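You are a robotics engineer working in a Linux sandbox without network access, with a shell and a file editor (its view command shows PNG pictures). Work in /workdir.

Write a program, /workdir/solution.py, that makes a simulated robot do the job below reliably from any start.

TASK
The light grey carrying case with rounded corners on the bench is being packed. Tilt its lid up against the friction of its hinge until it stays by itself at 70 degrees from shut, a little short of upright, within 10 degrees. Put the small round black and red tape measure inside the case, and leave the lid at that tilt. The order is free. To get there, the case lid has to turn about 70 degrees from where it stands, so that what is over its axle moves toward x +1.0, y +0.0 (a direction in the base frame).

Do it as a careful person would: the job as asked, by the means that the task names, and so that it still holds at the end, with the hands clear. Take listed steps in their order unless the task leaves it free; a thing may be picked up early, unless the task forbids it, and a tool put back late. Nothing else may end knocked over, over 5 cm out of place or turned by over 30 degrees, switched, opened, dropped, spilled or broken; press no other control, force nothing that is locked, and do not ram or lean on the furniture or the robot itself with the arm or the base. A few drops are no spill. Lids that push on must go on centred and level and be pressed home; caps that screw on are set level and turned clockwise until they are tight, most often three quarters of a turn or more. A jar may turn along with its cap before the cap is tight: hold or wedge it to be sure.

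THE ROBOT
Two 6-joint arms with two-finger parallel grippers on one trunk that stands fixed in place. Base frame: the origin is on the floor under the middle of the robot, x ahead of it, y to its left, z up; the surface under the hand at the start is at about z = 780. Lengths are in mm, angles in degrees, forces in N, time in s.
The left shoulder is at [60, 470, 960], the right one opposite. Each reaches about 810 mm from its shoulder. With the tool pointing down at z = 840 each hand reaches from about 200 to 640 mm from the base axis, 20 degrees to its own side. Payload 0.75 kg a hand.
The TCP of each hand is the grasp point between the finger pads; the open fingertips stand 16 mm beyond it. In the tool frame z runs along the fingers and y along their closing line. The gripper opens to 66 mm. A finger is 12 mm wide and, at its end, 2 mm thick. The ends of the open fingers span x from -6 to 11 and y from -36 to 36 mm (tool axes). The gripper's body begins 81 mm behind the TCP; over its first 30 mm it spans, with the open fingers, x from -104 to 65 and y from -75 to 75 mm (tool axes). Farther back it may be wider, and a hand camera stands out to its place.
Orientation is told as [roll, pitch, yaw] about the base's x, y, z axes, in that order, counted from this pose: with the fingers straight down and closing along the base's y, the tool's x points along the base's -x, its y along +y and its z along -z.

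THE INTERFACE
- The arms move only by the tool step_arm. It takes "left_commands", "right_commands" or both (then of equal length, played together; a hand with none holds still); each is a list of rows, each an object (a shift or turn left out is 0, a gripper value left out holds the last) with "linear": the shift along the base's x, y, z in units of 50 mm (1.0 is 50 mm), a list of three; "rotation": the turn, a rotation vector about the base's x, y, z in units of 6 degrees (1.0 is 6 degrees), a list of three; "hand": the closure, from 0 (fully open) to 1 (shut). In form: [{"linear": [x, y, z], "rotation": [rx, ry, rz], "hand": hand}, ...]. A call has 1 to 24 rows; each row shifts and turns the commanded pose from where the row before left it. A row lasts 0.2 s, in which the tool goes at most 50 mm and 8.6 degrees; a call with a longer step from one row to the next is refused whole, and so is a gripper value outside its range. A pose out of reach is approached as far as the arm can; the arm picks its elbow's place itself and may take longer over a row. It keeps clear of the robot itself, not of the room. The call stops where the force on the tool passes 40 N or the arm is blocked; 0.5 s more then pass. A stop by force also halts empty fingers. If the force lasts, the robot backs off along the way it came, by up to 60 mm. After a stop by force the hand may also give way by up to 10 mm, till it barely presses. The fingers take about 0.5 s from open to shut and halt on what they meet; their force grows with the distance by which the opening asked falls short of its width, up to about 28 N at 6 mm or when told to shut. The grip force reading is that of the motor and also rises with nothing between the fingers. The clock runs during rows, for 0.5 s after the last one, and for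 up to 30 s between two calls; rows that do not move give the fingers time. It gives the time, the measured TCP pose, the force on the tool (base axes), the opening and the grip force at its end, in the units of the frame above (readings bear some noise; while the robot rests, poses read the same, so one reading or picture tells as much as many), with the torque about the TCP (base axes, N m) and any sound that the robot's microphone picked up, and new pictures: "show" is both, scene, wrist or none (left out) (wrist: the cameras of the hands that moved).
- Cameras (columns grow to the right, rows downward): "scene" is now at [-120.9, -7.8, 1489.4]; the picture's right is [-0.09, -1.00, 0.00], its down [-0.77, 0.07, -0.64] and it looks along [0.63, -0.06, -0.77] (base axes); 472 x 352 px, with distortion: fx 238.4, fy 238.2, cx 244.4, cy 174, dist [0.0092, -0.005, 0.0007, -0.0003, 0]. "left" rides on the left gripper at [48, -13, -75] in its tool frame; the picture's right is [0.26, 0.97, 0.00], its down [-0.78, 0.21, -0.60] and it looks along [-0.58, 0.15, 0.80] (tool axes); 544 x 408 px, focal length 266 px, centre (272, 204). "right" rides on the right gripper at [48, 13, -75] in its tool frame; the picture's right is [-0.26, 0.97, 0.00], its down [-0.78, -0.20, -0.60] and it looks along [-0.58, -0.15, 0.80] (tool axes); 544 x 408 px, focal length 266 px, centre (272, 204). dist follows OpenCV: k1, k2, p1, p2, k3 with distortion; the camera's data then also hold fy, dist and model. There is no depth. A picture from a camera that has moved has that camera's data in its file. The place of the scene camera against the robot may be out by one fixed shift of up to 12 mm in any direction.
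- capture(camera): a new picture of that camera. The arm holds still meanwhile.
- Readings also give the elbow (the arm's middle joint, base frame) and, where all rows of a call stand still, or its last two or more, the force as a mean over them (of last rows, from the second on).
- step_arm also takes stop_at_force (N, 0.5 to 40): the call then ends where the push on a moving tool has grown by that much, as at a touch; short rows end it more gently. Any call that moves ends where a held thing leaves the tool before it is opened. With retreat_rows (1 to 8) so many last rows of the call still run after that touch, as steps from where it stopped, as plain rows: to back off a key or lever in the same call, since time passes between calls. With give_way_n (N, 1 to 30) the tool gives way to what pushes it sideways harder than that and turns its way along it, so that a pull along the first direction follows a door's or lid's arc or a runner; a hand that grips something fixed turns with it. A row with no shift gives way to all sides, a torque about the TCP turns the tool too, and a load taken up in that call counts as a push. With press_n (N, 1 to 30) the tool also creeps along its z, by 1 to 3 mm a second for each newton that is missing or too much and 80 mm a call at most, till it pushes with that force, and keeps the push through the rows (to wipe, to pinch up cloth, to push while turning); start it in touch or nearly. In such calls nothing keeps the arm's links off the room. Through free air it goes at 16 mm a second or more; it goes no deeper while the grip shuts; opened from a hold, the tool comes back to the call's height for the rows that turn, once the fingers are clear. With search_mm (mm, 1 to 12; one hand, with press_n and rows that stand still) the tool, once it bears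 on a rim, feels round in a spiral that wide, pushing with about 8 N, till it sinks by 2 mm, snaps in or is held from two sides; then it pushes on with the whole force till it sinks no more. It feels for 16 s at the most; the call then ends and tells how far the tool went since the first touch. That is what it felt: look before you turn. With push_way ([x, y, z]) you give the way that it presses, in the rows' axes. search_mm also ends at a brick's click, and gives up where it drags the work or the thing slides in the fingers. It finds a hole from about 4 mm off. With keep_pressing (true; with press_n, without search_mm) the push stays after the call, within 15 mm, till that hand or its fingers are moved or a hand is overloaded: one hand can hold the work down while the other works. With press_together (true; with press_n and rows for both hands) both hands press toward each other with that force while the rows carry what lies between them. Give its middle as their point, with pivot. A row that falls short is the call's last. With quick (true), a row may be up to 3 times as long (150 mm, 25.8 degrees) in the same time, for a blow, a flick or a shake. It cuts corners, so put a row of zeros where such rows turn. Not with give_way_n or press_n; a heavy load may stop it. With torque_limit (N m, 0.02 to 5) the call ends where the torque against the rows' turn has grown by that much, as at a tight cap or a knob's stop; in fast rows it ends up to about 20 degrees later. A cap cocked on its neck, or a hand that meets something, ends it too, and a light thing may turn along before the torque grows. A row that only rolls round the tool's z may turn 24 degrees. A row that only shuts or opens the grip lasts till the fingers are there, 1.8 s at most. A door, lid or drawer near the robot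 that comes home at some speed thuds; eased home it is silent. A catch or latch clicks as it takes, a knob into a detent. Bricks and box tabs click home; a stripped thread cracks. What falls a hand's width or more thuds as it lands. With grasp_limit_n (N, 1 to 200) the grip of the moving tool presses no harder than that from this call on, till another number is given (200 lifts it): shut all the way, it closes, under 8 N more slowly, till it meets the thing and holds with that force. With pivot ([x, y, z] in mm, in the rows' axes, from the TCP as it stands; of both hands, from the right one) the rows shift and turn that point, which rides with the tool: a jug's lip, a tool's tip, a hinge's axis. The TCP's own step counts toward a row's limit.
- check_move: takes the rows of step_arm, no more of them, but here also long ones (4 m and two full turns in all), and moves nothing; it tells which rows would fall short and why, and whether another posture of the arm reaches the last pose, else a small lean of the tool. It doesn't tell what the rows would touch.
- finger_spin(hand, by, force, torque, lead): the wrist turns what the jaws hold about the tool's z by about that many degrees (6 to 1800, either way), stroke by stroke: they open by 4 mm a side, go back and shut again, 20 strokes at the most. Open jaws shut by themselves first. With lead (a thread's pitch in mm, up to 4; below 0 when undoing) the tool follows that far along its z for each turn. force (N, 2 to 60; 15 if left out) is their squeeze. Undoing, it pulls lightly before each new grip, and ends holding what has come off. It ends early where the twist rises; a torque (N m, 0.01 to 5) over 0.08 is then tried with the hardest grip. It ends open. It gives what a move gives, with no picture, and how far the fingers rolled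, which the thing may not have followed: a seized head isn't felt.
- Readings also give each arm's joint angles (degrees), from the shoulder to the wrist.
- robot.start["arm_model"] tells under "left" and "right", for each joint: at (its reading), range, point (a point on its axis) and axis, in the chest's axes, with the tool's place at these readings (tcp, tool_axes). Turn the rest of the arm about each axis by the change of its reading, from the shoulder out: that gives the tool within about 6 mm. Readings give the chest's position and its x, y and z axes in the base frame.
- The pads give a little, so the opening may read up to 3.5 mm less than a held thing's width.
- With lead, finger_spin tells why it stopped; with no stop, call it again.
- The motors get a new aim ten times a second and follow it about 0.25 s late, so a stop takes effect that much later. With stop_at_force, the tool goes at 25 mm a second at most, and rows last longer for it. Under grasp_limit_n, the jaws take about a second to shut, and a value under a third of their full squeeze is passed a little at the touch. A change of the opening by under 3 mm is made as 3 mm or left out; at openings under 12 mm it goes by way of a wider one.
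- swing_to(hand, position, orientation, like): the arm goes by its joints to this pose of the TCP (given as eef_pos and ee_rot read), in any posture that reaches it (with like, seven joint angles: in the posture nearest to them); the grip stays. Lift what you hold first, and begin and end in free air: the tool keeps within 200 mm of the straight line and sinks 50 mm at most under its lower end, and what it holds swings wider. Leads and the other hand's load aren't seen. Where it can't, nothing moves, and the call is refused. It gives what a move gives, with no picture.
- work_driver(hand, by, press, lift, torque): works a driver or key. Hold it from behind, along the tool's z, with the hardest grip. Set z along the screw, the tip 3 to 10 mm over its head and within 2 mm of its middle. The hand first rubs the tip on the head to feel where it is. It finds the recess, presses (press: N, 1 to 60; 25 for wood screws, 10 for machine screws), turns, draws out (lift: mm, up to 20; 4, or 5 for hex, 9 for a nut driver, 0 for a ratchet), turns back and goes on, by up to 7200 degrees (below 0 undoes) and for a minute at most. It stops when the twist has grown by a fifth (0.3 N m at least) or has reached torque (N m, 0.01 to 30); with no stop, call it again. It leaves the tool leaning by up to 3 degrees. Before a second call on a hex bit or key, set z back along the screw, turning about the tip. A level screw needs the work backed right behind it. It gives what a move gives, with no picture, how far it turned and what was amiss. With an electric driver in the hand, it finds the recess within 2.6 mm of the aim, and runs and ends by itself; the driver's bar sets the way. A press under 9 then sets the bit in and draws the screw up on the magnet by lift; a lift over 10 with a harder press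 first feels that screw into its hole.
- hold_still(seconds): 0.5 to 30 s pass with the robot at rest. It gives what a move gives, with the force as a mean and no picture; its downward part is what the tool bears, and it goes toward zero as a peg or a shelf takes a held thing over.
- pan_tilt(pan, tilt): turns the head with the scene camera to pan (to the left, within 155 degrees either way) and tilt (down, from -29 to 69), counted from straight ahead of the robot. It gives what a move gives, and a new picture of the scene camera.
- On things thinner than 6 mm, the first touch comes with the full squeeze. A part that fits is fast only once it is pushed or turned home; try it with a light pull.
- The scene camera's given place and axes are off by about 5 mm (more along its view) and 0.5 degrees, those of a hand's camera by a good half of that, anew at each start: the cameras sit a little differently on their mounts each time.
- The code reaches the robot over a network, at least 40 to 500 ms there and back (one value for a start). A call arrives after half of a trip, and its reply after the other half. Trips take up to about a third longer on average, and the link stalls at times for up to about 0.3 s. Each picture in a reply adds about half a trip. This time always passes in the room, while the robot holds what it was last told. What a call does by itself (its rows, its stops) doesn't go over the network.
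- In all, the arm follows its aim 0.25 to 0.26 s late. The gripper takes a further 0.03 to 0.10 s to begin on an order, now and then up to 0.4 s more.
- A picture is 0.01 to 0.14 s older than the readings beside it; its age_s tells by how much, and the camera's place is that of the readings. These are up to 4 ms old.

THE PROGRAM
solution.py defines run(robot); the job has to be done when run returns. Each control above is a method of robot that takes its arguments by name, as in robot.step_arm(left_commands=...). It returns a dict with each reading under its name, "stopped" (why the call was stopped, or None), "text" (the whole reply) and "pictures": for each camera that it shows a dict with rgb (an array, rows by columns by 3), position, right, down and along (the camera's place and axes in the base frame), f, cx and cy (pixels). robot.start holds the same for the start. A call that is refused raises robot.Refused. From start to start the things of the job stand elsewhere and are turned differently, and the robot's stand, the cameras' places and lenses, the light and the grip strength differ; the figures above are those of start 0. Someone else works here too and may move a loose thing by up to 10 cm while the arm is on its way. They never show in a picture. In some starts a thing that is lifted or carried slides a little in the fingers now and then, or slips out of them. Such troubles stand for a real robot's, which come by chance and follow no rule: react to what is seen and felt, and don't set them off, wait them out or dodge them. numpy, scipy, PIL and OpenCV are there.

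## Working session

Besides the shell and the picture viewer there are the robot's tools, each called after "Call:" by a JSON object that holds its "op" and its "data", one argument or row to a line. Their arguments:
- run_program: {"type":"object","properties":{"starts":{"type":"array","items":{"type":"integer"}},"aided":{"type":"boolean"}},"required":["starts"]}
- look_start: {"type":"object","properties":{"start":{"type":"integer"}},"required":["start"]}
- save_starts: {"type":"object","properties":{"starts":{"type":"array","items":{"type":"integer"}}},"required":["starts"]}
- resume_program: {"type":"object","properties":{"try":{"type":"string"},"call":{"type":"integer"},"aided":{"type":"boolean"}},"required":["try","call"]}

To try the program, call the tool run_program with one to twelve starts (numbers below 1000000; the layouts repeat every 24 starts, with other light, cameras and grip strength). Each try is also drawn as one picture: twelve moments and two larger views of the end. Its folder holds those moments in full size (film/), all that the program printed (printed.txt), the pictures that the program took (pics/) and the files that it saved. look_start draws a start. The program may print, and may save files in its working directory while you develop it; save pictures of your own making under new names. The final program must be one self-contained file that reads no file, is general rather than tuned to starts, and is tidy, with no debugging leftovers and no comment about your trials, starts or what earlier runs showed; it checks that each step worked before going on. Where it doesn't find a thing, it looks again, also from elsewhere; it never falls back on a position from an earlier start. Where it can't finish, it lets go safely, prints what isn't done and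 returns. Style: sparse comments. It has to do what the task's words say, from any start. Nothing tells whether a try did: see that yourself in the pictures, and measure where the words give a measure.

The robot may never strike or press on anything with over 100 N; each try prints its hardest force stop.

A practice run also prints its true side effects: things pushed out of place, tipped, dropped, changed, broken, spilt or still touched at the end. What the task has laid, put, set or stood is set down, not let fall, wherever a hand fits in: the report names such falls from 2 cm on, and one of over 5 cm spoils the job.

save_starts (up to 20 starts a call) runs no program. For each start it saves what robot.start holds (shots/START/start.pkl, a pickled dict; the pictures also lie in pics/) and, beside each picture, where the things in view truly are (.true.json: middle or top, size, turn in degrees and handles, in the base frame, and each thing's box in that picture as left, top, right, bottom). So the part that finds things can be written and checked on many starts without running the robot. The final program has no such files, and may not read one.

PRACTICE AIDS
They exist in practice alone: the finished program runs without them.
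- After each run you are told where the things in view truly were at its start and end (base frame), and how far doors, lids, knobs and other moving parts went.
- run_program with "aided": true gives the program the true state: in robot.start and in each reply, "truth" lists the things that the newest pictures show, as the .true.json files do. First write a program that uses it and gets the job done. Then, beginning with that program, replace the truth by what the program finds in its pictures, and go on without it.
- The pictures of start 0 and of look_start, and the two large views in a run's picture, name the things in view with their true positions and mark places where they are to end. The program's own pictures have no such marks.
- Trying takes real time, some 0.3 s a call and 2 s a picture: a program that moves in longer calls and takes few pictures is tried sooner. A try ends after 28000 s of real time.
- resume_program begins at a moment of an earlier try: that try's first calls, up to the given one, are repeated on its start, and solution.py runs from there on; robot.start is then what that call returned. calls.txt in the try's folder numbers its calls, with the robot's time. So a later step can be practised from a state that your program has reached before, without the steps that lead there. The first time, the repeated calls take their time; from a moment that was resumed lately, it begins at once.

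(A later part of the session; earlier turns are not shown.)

```bash
cd /workdir; cat src/b_case.py src/b_tape.py
```

```text
# ---------------------------------------------------------------- the case (its origin is under its middle, x to the hinge)

CASE_HALF, RIM = np.array([110.3, 159.0]), 88.0
WALL, FLOOR = 8.3, 6.0
HINGE = np.array([112.5, 0, RIM + 0.7])


def rounded(half, radius, z):
    """A rounded rectangle at the height z."""
    t = np.radians(np.add.outer([0, 90, 180, 270], np.linspace(0, 90, 5))).ravel()
    corners = np.repeat([[1, 1], [-1, 1], [-1, -1], [1, -1]], 5, 0) * (np.array(half) - radius)
    return np.c_[corners + radius * np.c_[np.cos(t), np.sin(t)], np.full(20, z)]


def shell(*levels):
    """The case's outline, set in by so much at each height."""
    return np.concatenate([rounded(CASE_HALF - inset, 32.5 - 0.6 * inset, z) for inset, z in levels])


def on_front(y, z, half, radius, *xs):
    return np.concatenate([rounded(half, radius, x)[:, [2, 0, 1]] + [0, y, z] for x in xs])


BODY, BODY_BAND = shell((4.8, 75.3), (14.6, 3.2)), shell((0, 75.3), (0, RIM))
LID, LID_BAND = shell((6, 98.4), (10.3, 120), (20.5, 123.9)), shell((0, RIM), (0, 98.4))
LIP = on_front(0, 94.7, (30.4, 2), 1.9, -110.3, -116.2)
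LATCH = on_front(105.9, 67, (23.6, 18.5), 4.4, -103.7, -124.4)
BADGE = on_front(-30.2, 26.8, (25, 11.5), 0.1, -102.1)
STICKER = rounded((8.7, 14.3), 0.1, 123.9) + [-20.2, -30.5, 0]


def lid_frame(angle):
    return pose(HINGE) @ pose(turn=(0, angle, 0)) @ pose(-HINGE)


def case_edges(eye, angle=0.0):
    """The edges seen from `eye` with the lid at this angle."""
    turn, up = lid_frame(angle), np.array([0, 0, 1.0])
    ways = np.array([unit([0, 0, RIM] - eye), -up, turn[:3, 2]])
    parts = []

    def flat(X, body):
        """The points as the eye sees them when it faces that body."""
        ahead = ways[(unit(body - eye) @ ways.T).min(0).argmax()]
        across = unit(np.cross(ahead, [0.01, 1, 0.02]))
        return (X - eye) @ np.c_[across, np.cross(ahead, across)] / np.maximum((X - eye) @ ahead, 1)[:, None]

    def hull(X):
        return X[cv2.convexHull(flat(X, X).astype(np.float32), returnPoints=False)[:, 0]]

    def add(corners, kind, hidden_by, up=None):
        """A closed line; with `up`, a line round the case of which only the near side shows."""
        sides = np.roll(corners, -1, 0) - corners
        ends = np.cumsum(norm(sides, axis=1))
        along = np.arange(0.01, ends[-1], 1.0)
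        k = np.searchsorted(ends, along)
        tangents = unit(sides[k])
        points = corners[k] + sides[k] - (ends[k] - along)[:, None] * tangents
        swept = np.cumsum(norm(np.cross(tangents, unit(points - eye)), axis=1) / norm(points - eye, axis=1))
        k = np.searchsorted(swept, np.arange(0, swept[-1], min(0.016, swept[-1] / 20)))
        points, tangents = points[k], tangents[k]
        if up is None:
            outward, keep = unit(np.cross(tangents, points - eye)), np.ones(len(k), bool)
            outward *= np.sign((outward * (points - corners.mean(0))).sum(1, keepdims=True))
        else:
            outward = np.tile(up, (len(k), 1))
            keep = (np.cross(tangents, up) * unit(eye - points)).sum(1) > 0.25
        for cover in hidden_by:
            rim = flat(hull(cover), cover)
            inward = unit(np.roll(rim, -1, 0) - rim)[:, ::-1] * [-1, 1]
            keep &= (((flat(points, cover)[:, None] - rim) * inward).sum(-1) < -0.0002).any(1)
        parts.append((points[keep], tangents[keep], outward[keep], kind))

    lid, lid_band = apply(turn, LID), apply(turn, LID_BAND)
    add(hull(LATCH), BRIGHTER, [] if eye[0] < -130 else [BODY_BAND, BODY])
    add(hull(BODY), ANY, [BODY_BAND, LATCH])
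    add(hull(lid), ANY, [lid_band, BODY_BAND])
    add(hull(BODY_BAND), ANY, [BODY, LATCH] + ([lid, lid_band] if angle == 0 else []))
    add(hull(lid_band), ANY, [BODY_BAND, lid, LATCH])
    add(shell((0, 75.3)), BRIGHTER, [LATCH], up)
    if eye[0] < -150:
        add(hull(BADGE), BRIGHTER, [BODY_BAND])
    if angle == 0:
        add(shell((0, RIM)), LINE, [LATCH, LIP], up)
        add(shell((0, 98.4)), BRIGHTER, [LATCH, LIP], up)
        add(hull(LIP), ANY, [LATCH] if eye[0] < -130 else [LID_BAND])
        if eye[2] > 170:
            add(hull(STICKER), DARKER, [])
    else:
        over = [lid_band] if apply(inv(turn), eye)[2] > RIM else []
        add(shell((WALL, RIM)), BRIGHTER, over)
        add(shell((0, RIM)), ANY, over, up)
        if over:
            add(apply(turn, shell((0, 98.4))), ANY, [], turn[:3, 2])
            add(apply(turn, shell((0, RIM))), BRIGHTER, [], turn[:3, 2])
        else:
            add(apply(turn, shell((WALL, RIM))), ANY, [])
            add(apply(turn, shell((0, RIM))), ANY, [])
    return Edges(parts)


def refine_case(view, guess, angle, shift, aim=0.0, turn=(0, 0, 1), trust=1.0):
    return refine(view, lambda eye: case_edges(eye, angle), guess, (0, 0, RIM), shift, aim, np.array(turn), trust)


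def find_case(view, angle=0.0):
    """The case's pose anywhere on the bench ahead, and the fit."""
    places = grid_of(np.arange(380, 720, 7.0), np.arange(-380, 260, 7.0), [BENCH])
    middle = places.mean(0)
    guesses, scores = [], []
    for yaw in range(-30, 31, 6):
        T = pose(middle, (0, 0, yaw))
        score = edge_scores(view, case_edges(apply(inv(T), view.eye), angle), T, places - middle, 1.8)
        for k in best_apart(places, score, 30, 3):
            guesses.append(pose(places[k], (0, 0, yaw)))
            scores.append(score[k])
    best = best_apart(np.array([T[:3, 3] for T in guesses]), scores, 10, 3)
    return max((refine_case(view, guesses[k], angle, 7, 0.5, (0, 0, 3)) for k in best), key=lambda found: found[1].matched.sum())


def lid_angle(view, case):
    """The lid's angle at which the edges match the picture best, and how well. Barely open, a lid falls shut."""
    eye, angles = apply(inv(case), view.eye), np.r_[0, np.arange(22.0, 108)]
    scores = [edge_scores(view, case_edges(eye, angle), case, np.zeros((1, 3)), 1.0)[0] for angle in angles]
    return angles[np.argmax(scores)], max(scores)


def outside_by(X):
    """How far these points lie outside the case's outline, seen from above."""
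    over = np.abs(X[..., :2]) - CASE_HALF + 32.5
    return norm(np.maximum(over, 0), axis=-1) + np.minimum(over.max(-1), 0) - 32.5


def contents(views):
    """Places on the floor where something stands. views: (view, the case's pose in it) each."""
    cells = grid_of(np.arange(-90, 91, 3.0), np.arange(-138, 139, 3.0), [0.0])
    cells = cells[outside_by(cells) < -22]
    column = cells[:, None] + np.array([[0, 0, FLOOR + z] for z in (3, 10, 17)])
    free, doubted = np.zeros((2, len(cells)), bool)
    for view, case in views:
        eye = apply(inv(case), view.eye)
        size = int(45 * view.f[0] / norm(eye)) | 1
        grey = view.log.mean(-1)
        dark = cv2.morphologyEx(grey, cv2.MORPH_BLACKHAT, cv2.getStructuringElement(cv2.MORPH_ELLIPSE, (size, size))) > 0.4
        dark = cv2.morphologyEx(dark.astype(np.uint8), cv2.MORPH_CLOSE, np.ones((size // 2 | 1,) * 2, np.uint8))
        uv = view.project(apply(case, column))
        at_rim = column + (eye - column) * ((RIM - column[..., 2:]) / (eye[2] - column[..., 2:]))
        seen = view.sees(uv) & (outside_by(at_rim) < -WALL - 2)
        hit = dark[view.pixels(uv)] > 0
        free |= (seen & ~hit).any(1)
        doubted |= (seen & hit).any(1)
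    return cells[doubted & ~free], cells[~doubted & ~free]


# ---------------------------------------------------------------- the tape measure

TAPE_HALF, TAPE_WALL, TAPE_TOP, TAPE_RED = 34.5, 25.6, 30.8, 14.8
CLIP, CLIP_TURN = np.array([20.0, 7.0, 32.4]), 20.0


def tape_ring(half, z, n=64):
    """Points, tangents and outward normals of the rounded square outline."""
    def at(t):
        c, s = np.cos(t), np.sin(t)
        r = half * (np.abs(c) ** 2.57 + np.abs(s) ** 2.57) ** (-1 / 2.57)
        return np.stack([r * c, r * s, np.full(n, z)], -1)
    t = np.linspace(0, 2 * np.pi, n, endpoint=False)
    tangent = unit(at(t + 0.01) - at(t - 0.01))
    return at(t), tangent, np.cross(tangent, [0, 0, 1])


def tape_edges(eye):
    """Edges seen from `eye` (the tape measure's frame): outline, chamfer's inner edge and the clip."""
    wall, tangent, out = tape_ring(TAPE_HALF, TAPE_WALL)
    top = tape_ring(TAPE_HALF - 4.5, TAPE_TOP)[0]
    sight = unit(eye - wall)
    chamfer = (sight * unit(5 * out + [0, 0, 4.3])).sum(-1)
    side = (sight * out).sum(-1)
    groups = [(wall, (chamfer > 0.1) & (side < -0.02), BRIGHTER), (top, chamfer < 0, BRIGHTER),
              (wall, side > 0.25, ANY), (top, chamfer > 0.25, ANY)]
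    parts = [(ring[m], tangent[m], out[m], kind) for ring, m, kind in groups]
    turn = pose(turn=(0, 0, CLIP_TURN))
    for s in (-1, 1):
        for a, b, n, outward in (((-0.85, s, 1), (0.85, s, 1), 12, (0, s, 0)), ((s, -0.6, 1), (s, 0.6, 1), 5, (s, 0, 0))):
            parts.append(segment(apply(turn, CLIP * a), apply(turn, CLIP * b), n, apply(turn, outward), DARKER))
    return Edges(parts)


def refine_tape(view, guess, shift, aim=1.0, turn=(1, 1, 6)):
    return refine(view, tape_edges, guess, (0, 0, TAPE_TOP), shift, aim, np.array(turn))


def redness(view, tape):
    """Share of the near wall's lower half that is redder than the top."""
    wall, _, out = tape_ring(TAPE_HALF, 0.5 * TAPE_RED)
    near = (unit(apply(inv(tape), view.eye) - wall) * out).sum(1) > 0.15
    low, top = (view.project(apply(tape, X)) for X in (wall[near], tape_ring(26, TAPE_TOP)[0]))
    red = view.sample(low[view.sees(low)]) @ [1, -0.5, -0.5] - np.median(view.sample(top) @ [1, -0.5, -0.5])
    return (red > 0.2).sum() / max(len(red), 6)


def find_tape(view, middle, radius):
    """The tape measure's pose within `radius` of a point of the surface under it, or None."""
    side = np.arange(-radius - 45, radius + 46, 3.0)
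    cells = (grid_of(side, side, [0]) + middle).reshape(len(side), len(side), 3)
    uv = view.project(cells + [0, 0, TAPE_TOP - 2])
    green = np.where(view.sees(uv), view.sample(uv)[..., 1], np.nan)
    score = np.zeros_like(green)
    for angle in np.radians(np.arange(0, 360, 15)):
        inner, outer = (np.roll(green, np.rint([r * np.cos(angle), r * np.sin(angle)]).astype(int), (0, 1)) for r in (9, 14))
        score += np.nan_to_num(np.clip(outer - inner, -0.3, 0.35) + 0.25 * np.clip(green - inner, 0, 0.8)) / 24
    cells, score = cells[15:-15, 15:-15].reshape(-1, 3), score[15:-15, 15:-15].ravel()
    nudges = grid_of(np.arange(-8, 9, 2.0), np.arange(-8, 9, 2.0), [0])
    found = []
    for k in best_apart(cells, np.where(score > 0.08, score, -np.inf), 30, 6):
        turns = [pose(cells[k], (0, 0, yaw)) for yaw in range(0, 180, 6)]
        scores = np.array([edge_scores(view, tape_edges(apply(inv(T), view.eye)), T, nudges, 1.5) for T in turns])
        for n in best_apart(nudges, scores.max(0), 9, 3):
            tape, fit = refine_tape(view, shifted(turns[scores[:, n].argmax()], nudges[n]), 3, 0.5)
            if fit.seen.mean() > 0.6 and fit.share() > 0.55 and redness(view, tape) > 0.3:
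                found.append((fit.share() + 0.3 * redness(view, tape), tape))
    return max(found, key=lambda f: f[0])[1] if found else None
```

```bash
cd /workdir; cat src/c_arm.py src/d_plan.py; cat dev/logwrap.py dev/off.py
```

```text
# ---------------------------------------------------------------- the arms

JOINTS = [0, 1, 3, 4, 5, 6]
PLAY = np.array([0.18, 1.0, 0.4, 0.15, 0.25, 0.15])  # how far friction lets each joint trail its command, degrees
WRIST = np.array([0, 0, -199.7])
EASY, LONGEST = 574.0, 594.0  # from the shoulder to the wrist


class Strain(Trouble):
    """A stop by force with the arm nearly straight, where the joints' friction alone can read that high."""


def again_on_strain(move):
    def guarded(*args, **options):
        try:
            move(*args, **options)
        except Strain:
            move(*args, **options)
    return guarded


class Arm:
    """One arm: its kinematics, its commanded pose and its camera."""

    def __init__(self, robot, side):
        self.robot, self.side, self.reply = robot, side, robot.start
        model = robot.start["arm_model"][side]
        chest = pose(robot.start["chest position"])
        chest[:3, :3] = np.array(robot.start["chest axes"]).T
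        self.axes = unit(np.array(model["axis"])[JOINTS]) @ chest[:3, :3].T
        self.pivots = apply(chest, np.array(model["point"])[JOINTS])
        self.zero = np.array(model["at"])[JOINTS]
        self.limits = np.array(model["range"])[JOINTS]
        self.home = pose(model["tcp"])
        self.home[:3, :3] = Rotation.from_matrix(np.array(model["tool_axes"]).T).as_matrix()
        self.home = chest @ self.home
        self.skew, self.shift = np.zeros(6), np.zeros(3)
        self.command, self.way_out = self.read, []
        self.closure = 1 - self.width / (2 * JAW)
        self.slack = np.c_[np.zeros(6), PLAY]
        self.doubt = np.array([np.diag([0.5, 0.15]) ** 2] * 6)
        self.mount = inv(self.read) @ View(robot.start["pictures"][side]).frame

    @property
    def read(self):
        return tool_pose(self.reply[self.side + "_eef_pos"], self.reply[self.side + "_ee_rot"])

    @property
    def pose(self):
        """The tool's pose with the wrist's known errors taken out."""
        return shifted(self.chain(self.solve(self.read)[0] + self.skew)[0], self.shift)

    @property
    def joints(self):
        return np.array(self.reply[self.side + "_joint angles"])[JOINTS]

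    @property
    def width(self):
        return self.reply[self.side + "_width"]

    def chain(self, q):
        """The tool's pose and every joint's axis and pivot at the angles q."""
        T, axes, pivots = np.eye(4), [], []
        for axis, pivot, angle in zip(self.axes, self.pivots, q - self.zero):
            axes.append(T[:3, :3] @ axis)
            pivots.append(apply(T, pivot))
            turn = pose(turn=axis * angle)
            turn[:3, 3] = pivot - turn[:3, :3] @ pivot
            T = T @ turn
        return T @ self.home, np.array(axes), np.array(pivots)

    def solve(self, goal, q=None):
        """Joint angles near q for this pose, and how far (mm) they fall short of it."""
        q = self.joints if q is None else np.array(q, float)
        for _ in range(40):
            T, axes, pivots = self.chain(q)
            error = np.r_[goal[:3, 3] - T[:3, 3], 3 * turn_between(T, goal)]
            if norm(error) < 0.02:
                break
            J = np.r_[np.radians(np.cross(axes, T[:3, 3] - pivots)).T, 3 * axes.T]
            step = np.linalg.solve(J.T @ J + 0.003 * np.eye(6), J.T @ error)
            q = np.clip(q + step * min(1, 20 / np.abs(step).max()), *self.limits.T)
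        return q, norm(error)

    def joints_for(self, goal, q):
        q, short = self.solve(shifted(goal, -self.shift), q + self.skew)
        return q - self.skew, short

    def correct(self, turn):
        """Takes in that the hand is truly turned by this much more, as an error of the wrist's joints."""
        before, axes = self.pose, self.chain(self.joints + self.skew)[1][3:]
        self.skew[3:] += np.linalg.solve(axes @ axes.T + 0.01 * np.eye(3), axes @ turn)
        self.shift += before[:3, 3] - self.pose[:3, 3]
        return self.pose @ inv(before)

    def stretch(self, goal, shifts=0.0):
        """Distance from the shoulder to the wrist at this pose."""
        return norm(apply(goal, WRIST) + shifts - self.shift - self.pivots[1], axis=-1)

    def reaches(self, *goals):
        q = self.joints
        for goal in goals:
            q, short = self.joints_for(goal, q)
            if short > 1 or self.stretch(goal) > LONGEST:
                return False
        return True

    def play(self, rows):
        for first in range(0, len(rows), 24):
            batch = rows[first:first + 24]
            self.reply = self.robot.step_arm(**{self.side + "_commands": batch})
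            why = self.reply["stopped"] or ("out of reach" if "out of reach" in self.reply["text"] else "")
            if why:
                self.command = self.read
                kind = Strain if "force" in why and self.stretch(self.pose) > EASY - 15 else Trouble
                raise kind(f"the {self.side} arm: {why}")
            for row in batch:
                at = self.command[:3, 3] + 50 * np.array(row["linear"])
                self.command = pose(turn=6 * np.array(row["rotation"])) @ self.command
                self.command[:3, 3] = at

    def row(self, shift=(0, 0, 0), turn=(0, 0, 0)):
        return {"linear": [float(v) / 50 for v in shift], "rotation": [float(v) / 6 for v in turn],
                "hand": float(np.clip(self.closure, 0, 1))}

    def follow(self, poses, speed):
        """Commands straight moves through the poses; speed in mm a row."""
        rows, last = [], self.command
        for goal in poses:
            shift, turn = goal[:3, 3] - last[:3, 3], turn_between(last, goal)
            n = int(np.ceil(max(norm(shift) / speed, norm(turn) / min(7.0, speed), 1)))
            rows += [self.row(shift / n, turn / n)] * n
            last = goal
        self.play(rows + [self.row()])

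    def aim(self, q, last):
        """The command that brings the joints from `last` to q against their friction."""
        sag, play = self.slack.T
        return self.chain(q - sag + play * np.clip((q - last) / 0.1, -1, 1))[0]

    def learn(self, before, way):
        """Updates each joint's sag and play from how far it trails after a free move."""
        q = self.solve(self.read)[0]
        trail = q - self.solve(self.command)[0]
        for j in range(6):
            self.doubt[j] += np.diag([0.003 + 0.0005 * norm(q - before) ** 2, 0.0003])
            if abs(way[j]) > 0.1 and (q[j] - before[j]) * np.sign(way[j]) > 0.1:
                h = np.array([1, -np.sign(way[j])])
                gain = self.doubt[j] @ h / (h @ self.doubt[j] @ h + 0.01)
                self.slack[j] += gain * np.clip(trail[j] - h @ self.slack[j], -1.5, 1.5)
                self.doubt[j] -= np.outer(gain, h @ self.doubt[j])

    @again_on_strain
    def go(self, goal, speed=30.0, within=None, tries=4, free=True):
        """Moves straight to the goal, then corrects till the reading is `within` so many mm of it."""
        for _ in range(tries if within else 1):
            start, before = self.pose, self.solve(self.read)[0]
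            n = int(np.ceil(max(norm(goal[:3, 3] - start[:3, 3]) / speed, norm(turn_between(start, goal)) / 6, 1)))
            q, commands = before, []
            for k in range(1, n + 1):
                last, q = q, self.joints_for(blend(start, goal, k / n), q)[0]
                commands.append(self.aim(q, last))
            self.follow(commands, np.clip(1.5 * speed, 12.0, 45.0))
            if free:
                self.learn(before, q - last)
            if within and norm(self.pose[:3, 3] - goal[:3, 3]) < within:
                break

    @again_on_strain
    def ease_back(self, by, press=0.0):
        """Draws the fingertips back with the wrist alone, which moves more finely than the arm. press: mm down a step."""
        start = inv(self.pose)
        for _ in range(5):
            to_go = by - (apply(start @ self.pose, TIP) - TIP)[0]
            if to_go < 0.4:
                break
            turn = np.degrees(min(to_go, 6) / norm(TIP - WRIST))
            self.follow([shifted(self.command @ pose(WRIST, (0, turn, 0)) @ pose(-WRIST), (0, 0, -press))], 3)

    @again_on_strain
    def sink(self, by):
        self.follow([shifted(self.command, (0, 0, -by))], 3)

    def leave(self):
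        """Goes out through the poses in way_out, trying each twice at most."""
        for goal in self.way_out:
            for speed in (15, 8):
                try:
                    self.go(goal, speed)
                    break
                except Trouble as trouble:
                    print("On the way out:", trouble)
        self.way_out = []

    @again_on_strain
    def grip(self, closure):
        self.closure = closure
        self.play([self.row()] * 4)

    def calibrate(self, pic):
        mount = calibrate_camera(pic, self.mount)
        if mount is not None:
            self.mount = mount
        return mount is not None

    def look(self):
        view = View(self.robot.capture(camera=self.side)["pictures"][self.side], self.pose @ self.mount)
        view.blind = finger_mask(view, self.pose, self.width)
        return view



# ---------------------------------------------------------------- room for the hand in and round the case

FINGER = np.concatenate([np.linspace((-1.5, 36, 16), (-26, 65, -53), 6), np.linspace((8, 36, 16), (24, 66, -58), 6)])
PALM = np.array([(-26, 75, -81), (26, 75, -81), (36, 25, -80), (46, 25, -77), (56, 25, -79), (65, 30, -81),
                 (-65, 25, -81), (-104, 25, -81), (-104, 25, -150)])
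PALM = np.concatenate([PALM, PALM * [1, -1, 1]])
HAND = np.concatenate([FINGER, FINGER * [1, -1, 1], PALM])
TAPE = np.concatenate([tape_ring(TAPE_HALF - 1.5, 0, 16)[0], tape_ring(TAPE_HALF, TAPE_WALL, 16)[0]])
CONTENTS_TOP = FLOOR + 36
BACK_OUT = 6.0


def gap(beside, above):
    return np.hypot(np.maximum(beside, 0), np.maximum(above, 0)) + np.minimum(np.maximum(beside, above), 0)


def room(X, angle):
    """Distance of these points (the case's frame) from the walls and the lid."""
    out, in_lid = outside_by(X), apply(inv(lid_frame(angle)), X)
    thickness = np.interp(X[..., 2], [FLOOR, RIM], [20, WALL + 1])
    return np.minimum(gap(np.maximum(out, -thickness - out), X[..., 2] - RIM),
                      gap(outside_by(in_lid), np.abs(in_lid[..., 2] - 106) - 18))


def hover_over(down, share=1.0):
    """The tool's pose (the case's frame) this share of the way from `down` to clear over the rim."""
    return shifted(down, share * np.array([-8, 0, RIM + 16])) @ pose(TIP, (0, -7 * share, 0)) @ pose(-TIP)


def set_on(spot, tool, held):
    """The tool's pose, turned like `tool`, that rests the held tape measure on this spot."""
    tape = apply(tool @ held, TAPE)
    return shifted(tool, spot - np.r_[tape.mean(0)[:2], tape[:, 2].min()])


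def backed_out(tool, by=BACK_OUT):
    return shifted(tool, by * unit(tool[:3, 0] * [1, 1, 0]))


def best_place(arm, case, angle, taken, held, yaws=range(-90, 1, 15)):
    """The spot on the floor, the tool's pose (the case's frame) and its yaw with the most room to set the tape measure down."""
    spots = grid_of(np.arange(-54, 55, 3.0), np.arange(-102, 103, 3.0), [FLOOR])
    things = cKDTree(np.r_[taken[:, :2], [[999, 999]]])
    spots = spots[things.query(spots[:, :2])[0] > TAPE_HALF + 4]
    # Jaws that lean sideways by more than their play allows jam on it as it settles.
    rolls = np.linspace(0, -np.clip(4 * (2 * JAW - 0.7 - arm.width), 0, 6), 3)
    best, best_score = None, -np.inf
    for roll, pitch, yaw in grid_of(rolls, np.arange(-24, 1, 2), yaws):
        tool = set_on(np.zeros(3), tool_pose((0, 0, 0), (roll, pitch, yaw)), held)
        stretch = np.maximum(*(arm.stretch(case @ T, spots @ case[:3, :3].T) for T in (tool, hover_over(tool))))
        near = stretch < LONGEST
        if not near.any():
            continue
        X = spots[near, None] + np.r_[apply(tool @ held, TAPE), apply(tool, HAND), apply(backed_out(tool), HAND),
                                      apply(hover_over(tool), PALM)]
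        low = X[0, :, 2] < CONTENTS_TOP + 10
        clear = np.minimum(room(X, angle).min(1), gap(things.query(X[:, low, :2])[0], X[:, low, 2] - CONTENTS_TOP).min(1))
        tilt = np.degrees(np.arccos(min(abs((tool @ held)[2, 2]), 1)))
        score = np.minimum(clear, 10 + 0.3 * (clear - 10)) - 0.3 * np.maximum(stretch[near] - EASY, 0) - 0.15 * tilt + 0.15 * roll
        k = score.argmax()
        if clear[k] > 2 and score[k] > best_score:
            best, best_score = (spots[near][k], shifted(tool, spots[near][k]), yaw), score[k]
    if best is None:
        raise Trouble("no free place in the case is within reach")
    return best



# ---- development only
import pickle
np.set_printoptions(precision=1,suppress=True,linewidth=200)
LOG=[];TRUTH={};FULL=open('full.txt','w')
def note(*a):
    t=' '.join(str(round(float(x),2)) if isinstance(x,(float,np.floating)) else str(x) for x in a)
    print('[%d]'%(len(LOG)-1),t,file=FULL,flush=True)
_print=print
def print(*a,**k):
    _print(*a,**k)
    if 'file' not in k: _print('>>>',*a,file=FULL,flush=True)
class Logged:
    def __init__(s,r):
        s.old=pickle.load(open(REPLAY[0],'rb'))[:REPLAY[1]+1] if 'REPLAY' in globals() else []
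        s.r=r;s.start=s.old[0][1] if s.old else r.start;s.Refused=r.Refused;LOG.append(('start',s.start));s.upd(s.start)
    def upd(s,r):
        for t in r.get('truth') or []:
            if 'centre' not in t: continue
            o=TRUTH.get(t['name']);TRUTH[t['name']]=t
            if t['name'] in('tape measure','grey carrying case','case lid'):
                key=lambda t:(t.get('centre'),t.get('yaw'),t.get('tilt'),t.get('now'))
                if o is None or key(o)!=key(t): note('   TRUE',t['name'],*key(t))
    def __getattr__(s,n):
        def f(**k):
            if len(LOG)<len(s.old):
                (n0,k0),L=s.old[len(LOG)]
                if n0!=n or repr(k0)!=repr(k): note('DIVERGED',n0,n)
            else: L=getattr(s.r,n)(**k)
            LOG.append(((n,k),L))
            for side in('left','right'):
                if side+'_commands' in k or k.get('hand')==side:
                    note('    t',L.get('time'),side[0],L.get(side+'_eef_pos'),L.get(side+'_ee_rot'),'F',L.get(side+'_contact_force'),'w',L.get(side+'_width'),L.get(side+'_grip_force'),'q',[round(L[side+'_joint angles'][i]) for i in JOINTS],L['stopped'] or '',[l for l in L['text'].split('\n') if not l.startswith(('left_','right_','time','chest','head','left joints','right joints'))] or '')
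            s.upd(L)
            return L
        return f
_run=run
def run(robot):
    try: _run(Logged(robot))
    finally: pickle.dump(LOG,open('log.pkl','wb'))
import pickle,glob,json
exec(''.join(open(f).read()+'\n' for f in sorted(glob.glob('/workdir/src/[a-y]_*.py'))))
np.set_printoptions(precision=1,suppress=True,linewidth=200)
class Fake:
    def __init__(s,n): s.start=pickle.load(open(f'/workdir/shots/{n}/start.pkl','rb'))
def truth(n): return {t['name']:t for t in json.load(open(f'/workdir/shots/{n}/pics/000_scene.true.json'))['things']}
def views(run):
    """(side, View, tool pose, truth, reply) for each picture of a logged run."""
    L=pickle.load(open(f'/workdir/runs/{run}/log.pkl','rb'));st=L[0][1];out=[];last=st;mount={};T={}
    for s in('left','right'):
        m=inv(tool_pose(st[s+'_eef_pos'],st[s+'_ee_rot']))@View(st['pictures'][s]).frame
        c=calibrate_camera(st['pictures'][s],m);mount[s]=m if c is None else c
    for k,(tag,r) in enumerate(L):
        if 'left_eef_pos' in r: last=r
        for t in r.get('truth') or []: T={**T,t['name']:t}
        for c,p in (r.get('pictures') or {}).items():
            if c=='scene': out.append((c,View(p),None,T,k));continue
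            P=tool_pose(last[c+'_eef_pos'],last[c+'_ee_rot']);v=View(p,P@mount[c]);v.blind=finger_mask(v,P,last[c+'_width'])
            out.append((c,v,P,T,k))
    return out
def gam(im,g=.6): return (255*(im/255.)**g).astype(np.uint8)
def plane(v,o,ex,ey,w,h,res):
    gx,gy=np.meshgrid(np.arange(-w/2,w/2,res),np.arange(-h/2,h/2,res))
    uv=v.project(np.array(o)+gx[...,None]*np.array(ex)+gy[...,None]*np.array(ey)).astype(np.float32)
    return cv2.remap(v.rgb,uv[...,0],uv[...,1],cv2.INTER_CUBIC)
def show(v,uv=None,ok=None,s=2,g=.7,flip=True):
    im=cv2.resize(gam(v.rgb[...,::-1],g),None,fx=s,fy=s,interpolation=cv2.INTER_CUBIC)
    if uv is not None:
        for i,p in enumerate(uv):
            if np.abs(p).max()<2000: cv2.circle(im,tuple(int(16*((x+.5)*s-.5)) for x in p),int(16*.6*s),(0,255,0) if ok is None or ok[i] else (0,0,255),-1,cv2.LINE_AA,4)
    return im[::-1,::-1].copy() if flip else im
def sheet(ims,cols,f='/workdir/dev/m0.png'):
    h=max(i.shape[0] for i in ims);w=max(i.shape[1] for i in ims)
    ims=[cv2.copyMakeBorder(i,0,h-i.shape[0],0,w-i.shape[1],0) for i in ims]
    while len(ims)%cols: ims.append(np.zeros_like(ims[0]))
    cv2.imwrite(f,np.vstack([np.hstack(ims[i:i+cols]) for i in range(0,len(ims),cols)]))
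import re
def notes(run,tag):
    """call index -> numbers of that note"""
    out={}
    for l in open(f'/workdir/runs/{run}/full.txt'):
        m=re.match(r'\[(\d+)\] '+tag+' (.*)',l)
        if m: out[int(m[1])]=[float(x) for x in re.findall(r'-?\d+\.?\d*',m[2].replace('float64',''))]
    return out
```

```bash
cd /workdir; cat runs/018_start20/full.txt | sed 's/\[.stop.*//; s/None//g' | cut -c1-175 | sed -n '30,130p'; cat runs/018_start20/printed.txt | tail -30
```

```text
[20]     t 41.9 r [360.7, -27.8, 900.8] [-12.3, -76.3, 28.2] F [-7.9, -10.1, 5.7] w 5.0 0.1 q [74, 33, 107, -106, 60, 138]  
[20]    TRUE case lid [501.0, -39.0, 913.0]   10.0
[20]    TRUE grey carrying case [486.0, -39.0, 824.0] 0.0 0 
[21]     t 43.8 r [371.4, -26.9, 926.4] [-13.1, -76.2, 29.1] F [-9.0, -2.5, -9.0] w 5.2 0.2 q [72, 30, 106, -105, 58, 134]  
[21]    TRUE case lid [508.0, -39.0, 926.0]   17.3
[22]     t 45.7 r [389.2, -24.6, 965.8] [-10.3, -74.2, 26.9] F [-9.1, -2.6, -7.2] w 5.0 0.1 q [70, 25, 103, -101, 52, 124]  
[22]    TRUE case lid [523.0, -38.0, 944.0]   28.0
[22]    TRUE grey carrying case [488.0, -37.0, 824.0] -1.0 0 
[23]     t 47.9 r [422.5, -24.5, 1015.3] [-5.9, -70.5, 23.0] F [-7.3, 0.5, -6.7] w 4.9 0.1 q [65, 21, 96, -89, 45, 107]  
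[23]    TRUE case lid [545.0, -38.0, 963.0]   42.9
[24]     t 50.0 r [464.2, -29.7, 1044.0] [-5.7, -67.2, 21.9] F [-10.5, -13.5, -0.2] w 5.0 0.1 q [60, 22, 87, -76, 41, 90]  
[24]    TRUE case lid [567.0, -38.0, 975.0]   55.6
[25]     t 51.7 r [490.6, -30.8, 1058.2] [-5.3, -65.6, 21.0] F [-11.5, -15.0, -4.5] w 5.0 0.0 q [57, 24, 80, -68, 41, 80]  
[25]    TRUE case lid [582.0, -39.0, 979.0]   63.1
[26]     t 53.4 r [518.7, -33.7, 1070.7] [-5.4, -63.8, 20.9] F [-11.6, -15.2, -4.6] w 5.0 0.0 q [54, 26, 72, -60, 41, 69]  
[26]    TRUE case lid [597.0, -39.0, 982.0]   71.0
[27]     t 55.7 r [444.8, -32.3, 1056.8] [-5.4, -63.2, 20.9] F [11.3, 17.3, 0.4] w 5.0 0.0 q [62, 19, 85, -67, 45, 82]  
[28]     t 58.9 r [312.9, -96.6, 1104.4] [0.9, -34.4, 13.7] F [1.8, -0.1, -9.0] w 5.0 0.0 q [67, 3, 85, -28, 72, 57]  
[29]     t 60.8 r [312.1, -96.7, 1108.0] [1.0, -34.3, 13.4] F [-0.2, -3.0, -8.1] w 66.1 0.1 q [67, 2, 84, -28, 72, 57]  
[30]     t 63.9 r [313.2, -422.8, 1149.4] [-2.5, -3.0, 15.9] F [-10.3, -0.5, -12.4] w 66.1 0.1 q [12, -19, 92, -2, 104, -4]  
[31] survey [503.5 -33.6 793.7] -1.42 71.0 0.52 0.74
[31] survey [504.1 -33.6 793.7] -1.34 70.0 0.52 0.7
[32]     t 77.6 l [392.3, 157.9, 1003.1] [-0.5, -9.1, -51.4] F [-11.1, 11.0, -3.3] w 66.1 0.2 q [42, 13, 84, 2, 74, -10]  
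[33] case [481.8 -36.4 772.9] [ 0.3  2.6 -1.7] 0.68 557 [0. 0. 0.]
[33] lid 72.5 [0.56, 0.55, 0.58, 0.66, 0.7, 0.73, 0.68, 0.57, 0.52]
[33] case [497.9 -35.2 777.8] [ 0.1 -0.5  0.1] 0.72 562 [-1.8 -2.2  1.9]
[34]     t 83.2 l [429.4, 81.7, 940.3] [-2.4, -8.0, -72.9] F [-15.0, 16.0, -3.9] w 66.1 0.0 q [44, 34, 63, 6, 77, -30]  
[35] case [498.6 -35.3 778.3] [-0.6  0.2  0. ] 0.77 410 [-1.3 -1.9  1.7]
[35] contents [285, 0]
[36]     t 89.6 l [294.8, 260.0, 956.5] [-1.3, 1.2, -46.1] F [9.2, -9.6, -0.6] w 66.1 0.0 q [41, -4, 115, 1, 70, -6]  
[37] spot [351.  202.4 780. ] [340.2 199.1 779.3]
[38]     t 94.8 l [313.3, 198.5, 902.9] [2.5, -6.1, 15.0] F [-7.2, 11.2, 1.1] w 66.1 0.1 q [50, 9, 110, -8, 61, 69]  
[39] tape [342.5 201.7 777.9] tip [-31.1   4.1 108.7] [ 1.1 -0.2 -0.5] 0.85
[40]     t 97.2 l [312.3, 196.4, 839.0] [1.7, -6.4, 16.2] F [2.1, -2.3, 6.6] w 66.1 0.1 q [51, 16, 114, -9, 49, 73]  
[41] tape [343.6 201.9 778.7] tip [-34.8   1.3  43.9] [-0.2 -0.3  0.9] 0.84
[42]     t 99.4 l [314.0, 196.3, 808.0] [1.9, -6.2, 15.8] F [1.3, -3.1, 7.0] w 66.1 0.0 q [51, 20, 115, -9, 44, 73]  
[43] tape [343.9 202.  778.9] tip [-33.9   0.2  12.6] [0.1 0.1 0.5] 0.86
[44]     t 101.5 l [325.8, 199.0, 807.6] [1.6, -6.1, 15.8] F [-8.5, 8.6, 3.1] w 66.1 0.1 q [49, 21, 114, -9, 44, 71]  
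[45] tape [343.7 202.  779. ] tip [-21.5  -0.4  12.1] [-0.   0.   0.4] 0.86
[46]     t 103.7 l [335.3, 201.7, 807.1] [1.6, -6.0, 15.0] F [-10.4, 6.8, 3.8] w 66.1 0.1 q [47, 22, 113, -9, 44, 69]  
[46]    TRUE tape measure [346.0, 196.0, 795.0] 16.0 0 
[47] tape [346.3 202.5 779.2] tip [-14.1   0.3  11.4] [-0.   0.  -1.1] 0.82
[48]     t 105.3 l [335.7, 201.5, 806.8] [1.5, -5.6, 15.4] F [-8.9, 8.1, 3.1] w 66.1 0.0 q [47, 22, 113, -8, 44, 68]  
[49]     t 106.4 l [334.5, 201.1, 806.3] [1.5, -5.3, 15.5] F [-8.4, 8.5, 2.1] w 66.1 0.1 q [47, 22, 113, -8, 44, 68]  
[50]     t 107.5 l [333.1, 200.9, 806.4] [1.6, -4.9, 15.5] F [-8.2, 8.0, 1.1] w 66.1 0.1 q [47, 22, 113, -7, 45, 68]  
[51]     t 109.2 l [333.1, 200.9, 806.5] [1.7, -4.8, 15.5] F [-5.7, 5.5, 2.6] w 62.8 32.9 q [47, 22, 113, -7, 45, 68]  
[51]    TRUE tape measure [346.0, 196.0, 796.0] 16.0 0 
[52]     t 111.0 l [331.7, 201.1, 824.3] [1.9, -4.4, 15.5] F [0.0, -0.2, -11.8] w 62.8 32.6 q [47, 20, 112, -6, 48, 67]  
[52]    TRUE tape measure [345.0, 197.0, 814.0] 16.0 0 
[53] tape [345.3 203.4 796.8] tip [-17.    0.   10.9] [-0.1  1.4 -0.1] 0.78
[54]     t 114.0 l [331.2, 199.3, 927.0] [1.2, -4.3, 14.8] F [2.5, -3.0, 2.6] w 0.0 25.8 q [47, 9, 105, -5, 65, 64] stopped in row 7 (left hand): the held thing left the tool;
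[54]    TRUE tape measure [408.0, 220.0, 796.0] -158.0 179 
>>> Trouble: the left arm: stopped in row 7 (left hand): the held thing left the tool; the commanded pose is now the measured one
[55]     t 115.3 l [314.3, 191.4, 948.5] [-0.6, -6.2, 15.2] F [10.4, -11.4, -2.2] w 0.0 25.3 q [50, 5, 106, -6, 66, 68]  
[56]     t 118.1 l [314.2, 191.5, 948.5] [-0.6, -6.1, 15.2] F [-1.6, 2.8, -0.6] w 66.1 0.0 q [50, 5, 106, -6, 66, 68]  
[57]     t 121.0 l [303.9, 394.3, 1155.1] [-3.2, 1.6, -17.6] F [-9.8, 2.4, -11.2] w 66.1 0.0 q [15, -16, 88, 3, 109, -2]  
[58] survey [505.5 -33.4 791.5] -1.31 71.0 0.52 0.73
[58] survey [504.7 -33.5 792.2] -1.53 71.0 0.51 0.74
[59]     t 134.2 l [393.0, 156.1, 1002.8] [-1.9, -7.6, -53.3] F [-11.1, 10.3, -3.0] w 66.1 0.0 q [42, 15, 82, 4, 76, -12]  
[60] case [496.1 -34.2 776.8] [ 0.4  0.4 -0. ] 0.69 508 [-1.8 -1.7  1.7]
[60] lid 72.5 [0.52, 0.58, 0.57, 0.64, 0.7, 0.71, 0.63, 0.59, 0.59]
[60] case [497.2 -35.8 778.6] [ 0.1 -0.5 -0.2] 0.7 515 [-1.8 -2.2  1.7]
[61]     t 139.5 l [433.5, 78.5, 944.9] [-2.3, -8.4, -72.9] F [-16.1, 16.2, -5.2] w 66.1 0.0 q [44, 35, 61, 6, 78, -30]  
[62] case [498.4 -34.6 778.2] [-0.3  0.3  0.1] 0.75 404 [-1.4 -1.9  1.9]
[62] contents [191, 1]
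[63]     t 145.0 l [331.1, 221.8, 953.3] [-1.5, 1.2, -46.2] F [10.6, -10.8, -1.3] w 66.1 0.0 q [42, 6, 104, 1, 72, -5]  
[64] spot [390. 160. 780.] 
[65]     t 148.5 l [320.4, 336.9, 951.8] [-2.1, 0.4, -46.4] F [11.7, -7.1, 2.0] w 66.1 0.0 q [26, -8, 120, 2, 69, -21]  
[66] spot [380. 280. 780.] 
[67]     t 153.0 l [280.1, 91.3, 947.6] [-1.2, 2.3, -46.4] F [-8.3, 14.3, -3.4] w 66.1 0.0 q [59, 19, 86, 2, 77, 12]  
[68] spot [340.  30. 780.] 
[69]     t 157.3 l [449.8, 277.6, 951.6] [-2.6, 1.7, -46.6] F [-14.2, 7.2, -3.8] w 66.1 0.1 q [25, 19, 86, 2, 78, -22]  
[70] spot [510. 220. 780.] 
[71]     t 161.3 l [424.1, 405.7, 951.7] [-2.6, 0.3, -46.2] F [15.4, -3.2, 0.7] w 66.1 0.1 q [9, 6, 103, 2, 72, -38]  
[72] spot [480. 350. 780.] 
[73]     t 167.3 l [269.2, -29.2, 946.6] [-1.0, 1.9, -46.8] F [-10.1, 25.1, -5.5] w 66.1 0.0 q [67, 42, 47, 2, 92, 20]  
[74] spot [330. -90. 780.] 
>>> Trouble: the tape measure is not to be seen
[75]     t 173.3 l [300.0, 398.3, 1160.6] [-1.7, 0.8, -17.3] F [1.8, -2.0, -8.1] w 66.1 0.0 q [15, -17, 88, 2, 110, -2]  
[76] survey [505.5 -33.5 791.8] -1.31 71.0 0.52 0.74
[76] survey [509.  -33.5 790.7] -1.0 70.0 0.51 0.73
[77]     t 186.6 l [396.8, 152.9, 1012.3] [-1.9, -8.9, -53.4] F [-10.1, 10.5, -3.6] w 66.1 0.0 q [42, 15, 80, 4, 77, -12]  
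[78] case [498.1 -34.5 777.5] [0.2 0.1 0.3] 0.7 498 [-1.8 -1.9  1.9]
[78] lid 72.5 [0.54, 0.55, 0.5, 0.62, 0.69, 0.69, 0.6, 0.61, 0.61]
[78] case [497.9 -36.1 777.3] [ 0.1 -0.5 -0.4] 0.69 496 [-1.7 -2.1  1.6]
[79]     t 191.5 l [433.7, 77.4, 943.7] [-2.0, -8.5, -72.9] F [-15.7, 15.8, -4.4] w 66.1 0.2 q [44, 35, 61, 6, 78, -30]  
[80] case [498.1 -34.4 777.8] [-0.3  0.4  0.1] 0.74 399 [-1.4 -1.8  2. ]
[80] contents [218, 2]
[81]     t 196.9 l [331.1, 223.5, 954.2] [-1.7, 0.8, -46.2] F [10.7, -9.6, -0.6] w 66.1 0.1 q [41, 5, 104, 2, 72, -5]  
[82] spot [390. 160. 780.] 
[83]     t 200.6 l [323.6, 335.1, 953.5] [-2.2, 0.4, -46.3] F [12.6, -6.9, 1.0] w 66.1 0.2 q [26, -7, 119, 2, 69, -21]  
[84] spot [380. 280. 780.] 
[85]     t 205.3 l [277.8, 90.1, 946.9] [-1.3, 2.3, -46.5] F [-7.6, 13.9, -3.7] w 66.1 0.1 q [59, 19, 86, 2, 77, 12]  
[86] spot [340.  30. 780.] 
[87]     t 209.8 l [449.5, 279.2, 949.9] [-2.7, 1.6, -46.6] F [-15.5, 6.4, -3.6] w 66.1 0.1 q [25, 19, 86, 2, 78, -22]  
[88] spot [510. 220. 780.] 
[89]     t 213.7 l [419.7, 405.2, 952.7] [-2.7, 0.5, -46.3] F [16.3, -4.0, 0.6] w 66.1 0.0 q [9, 6, 104, 2, 73, -38]  
[90] spot [480. 350. 780.] 
[91]     t 219.7 l [271.4, -30.4, 944.2] [-1.1, 1.8, -46.6] F [-10.0, 24.8, -6.3] w 66.1 0.1 q [66, 43, 46, 2, 92, 20]  
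[92] spot [330. -90. 780.] 
>>> Trouble: the tape measure is not to be seen
Trouble: the left arm: stopped in row 7 (left hand): the held thing left the tool; the commanded pose is now the measured one
Trouble: the tape measure is not to be seen
Trouble: the tape measure is not to be seen
Trouble: the tape measure is not to be seen
Trouble: the tape measure is not to be seen
Trouble: the tape measure is not to be seen
Trouble: the tape measure is not to be seen
Trouble: the tape measure is not to be seen
Not done: the tape measure was not seen in the case.
```

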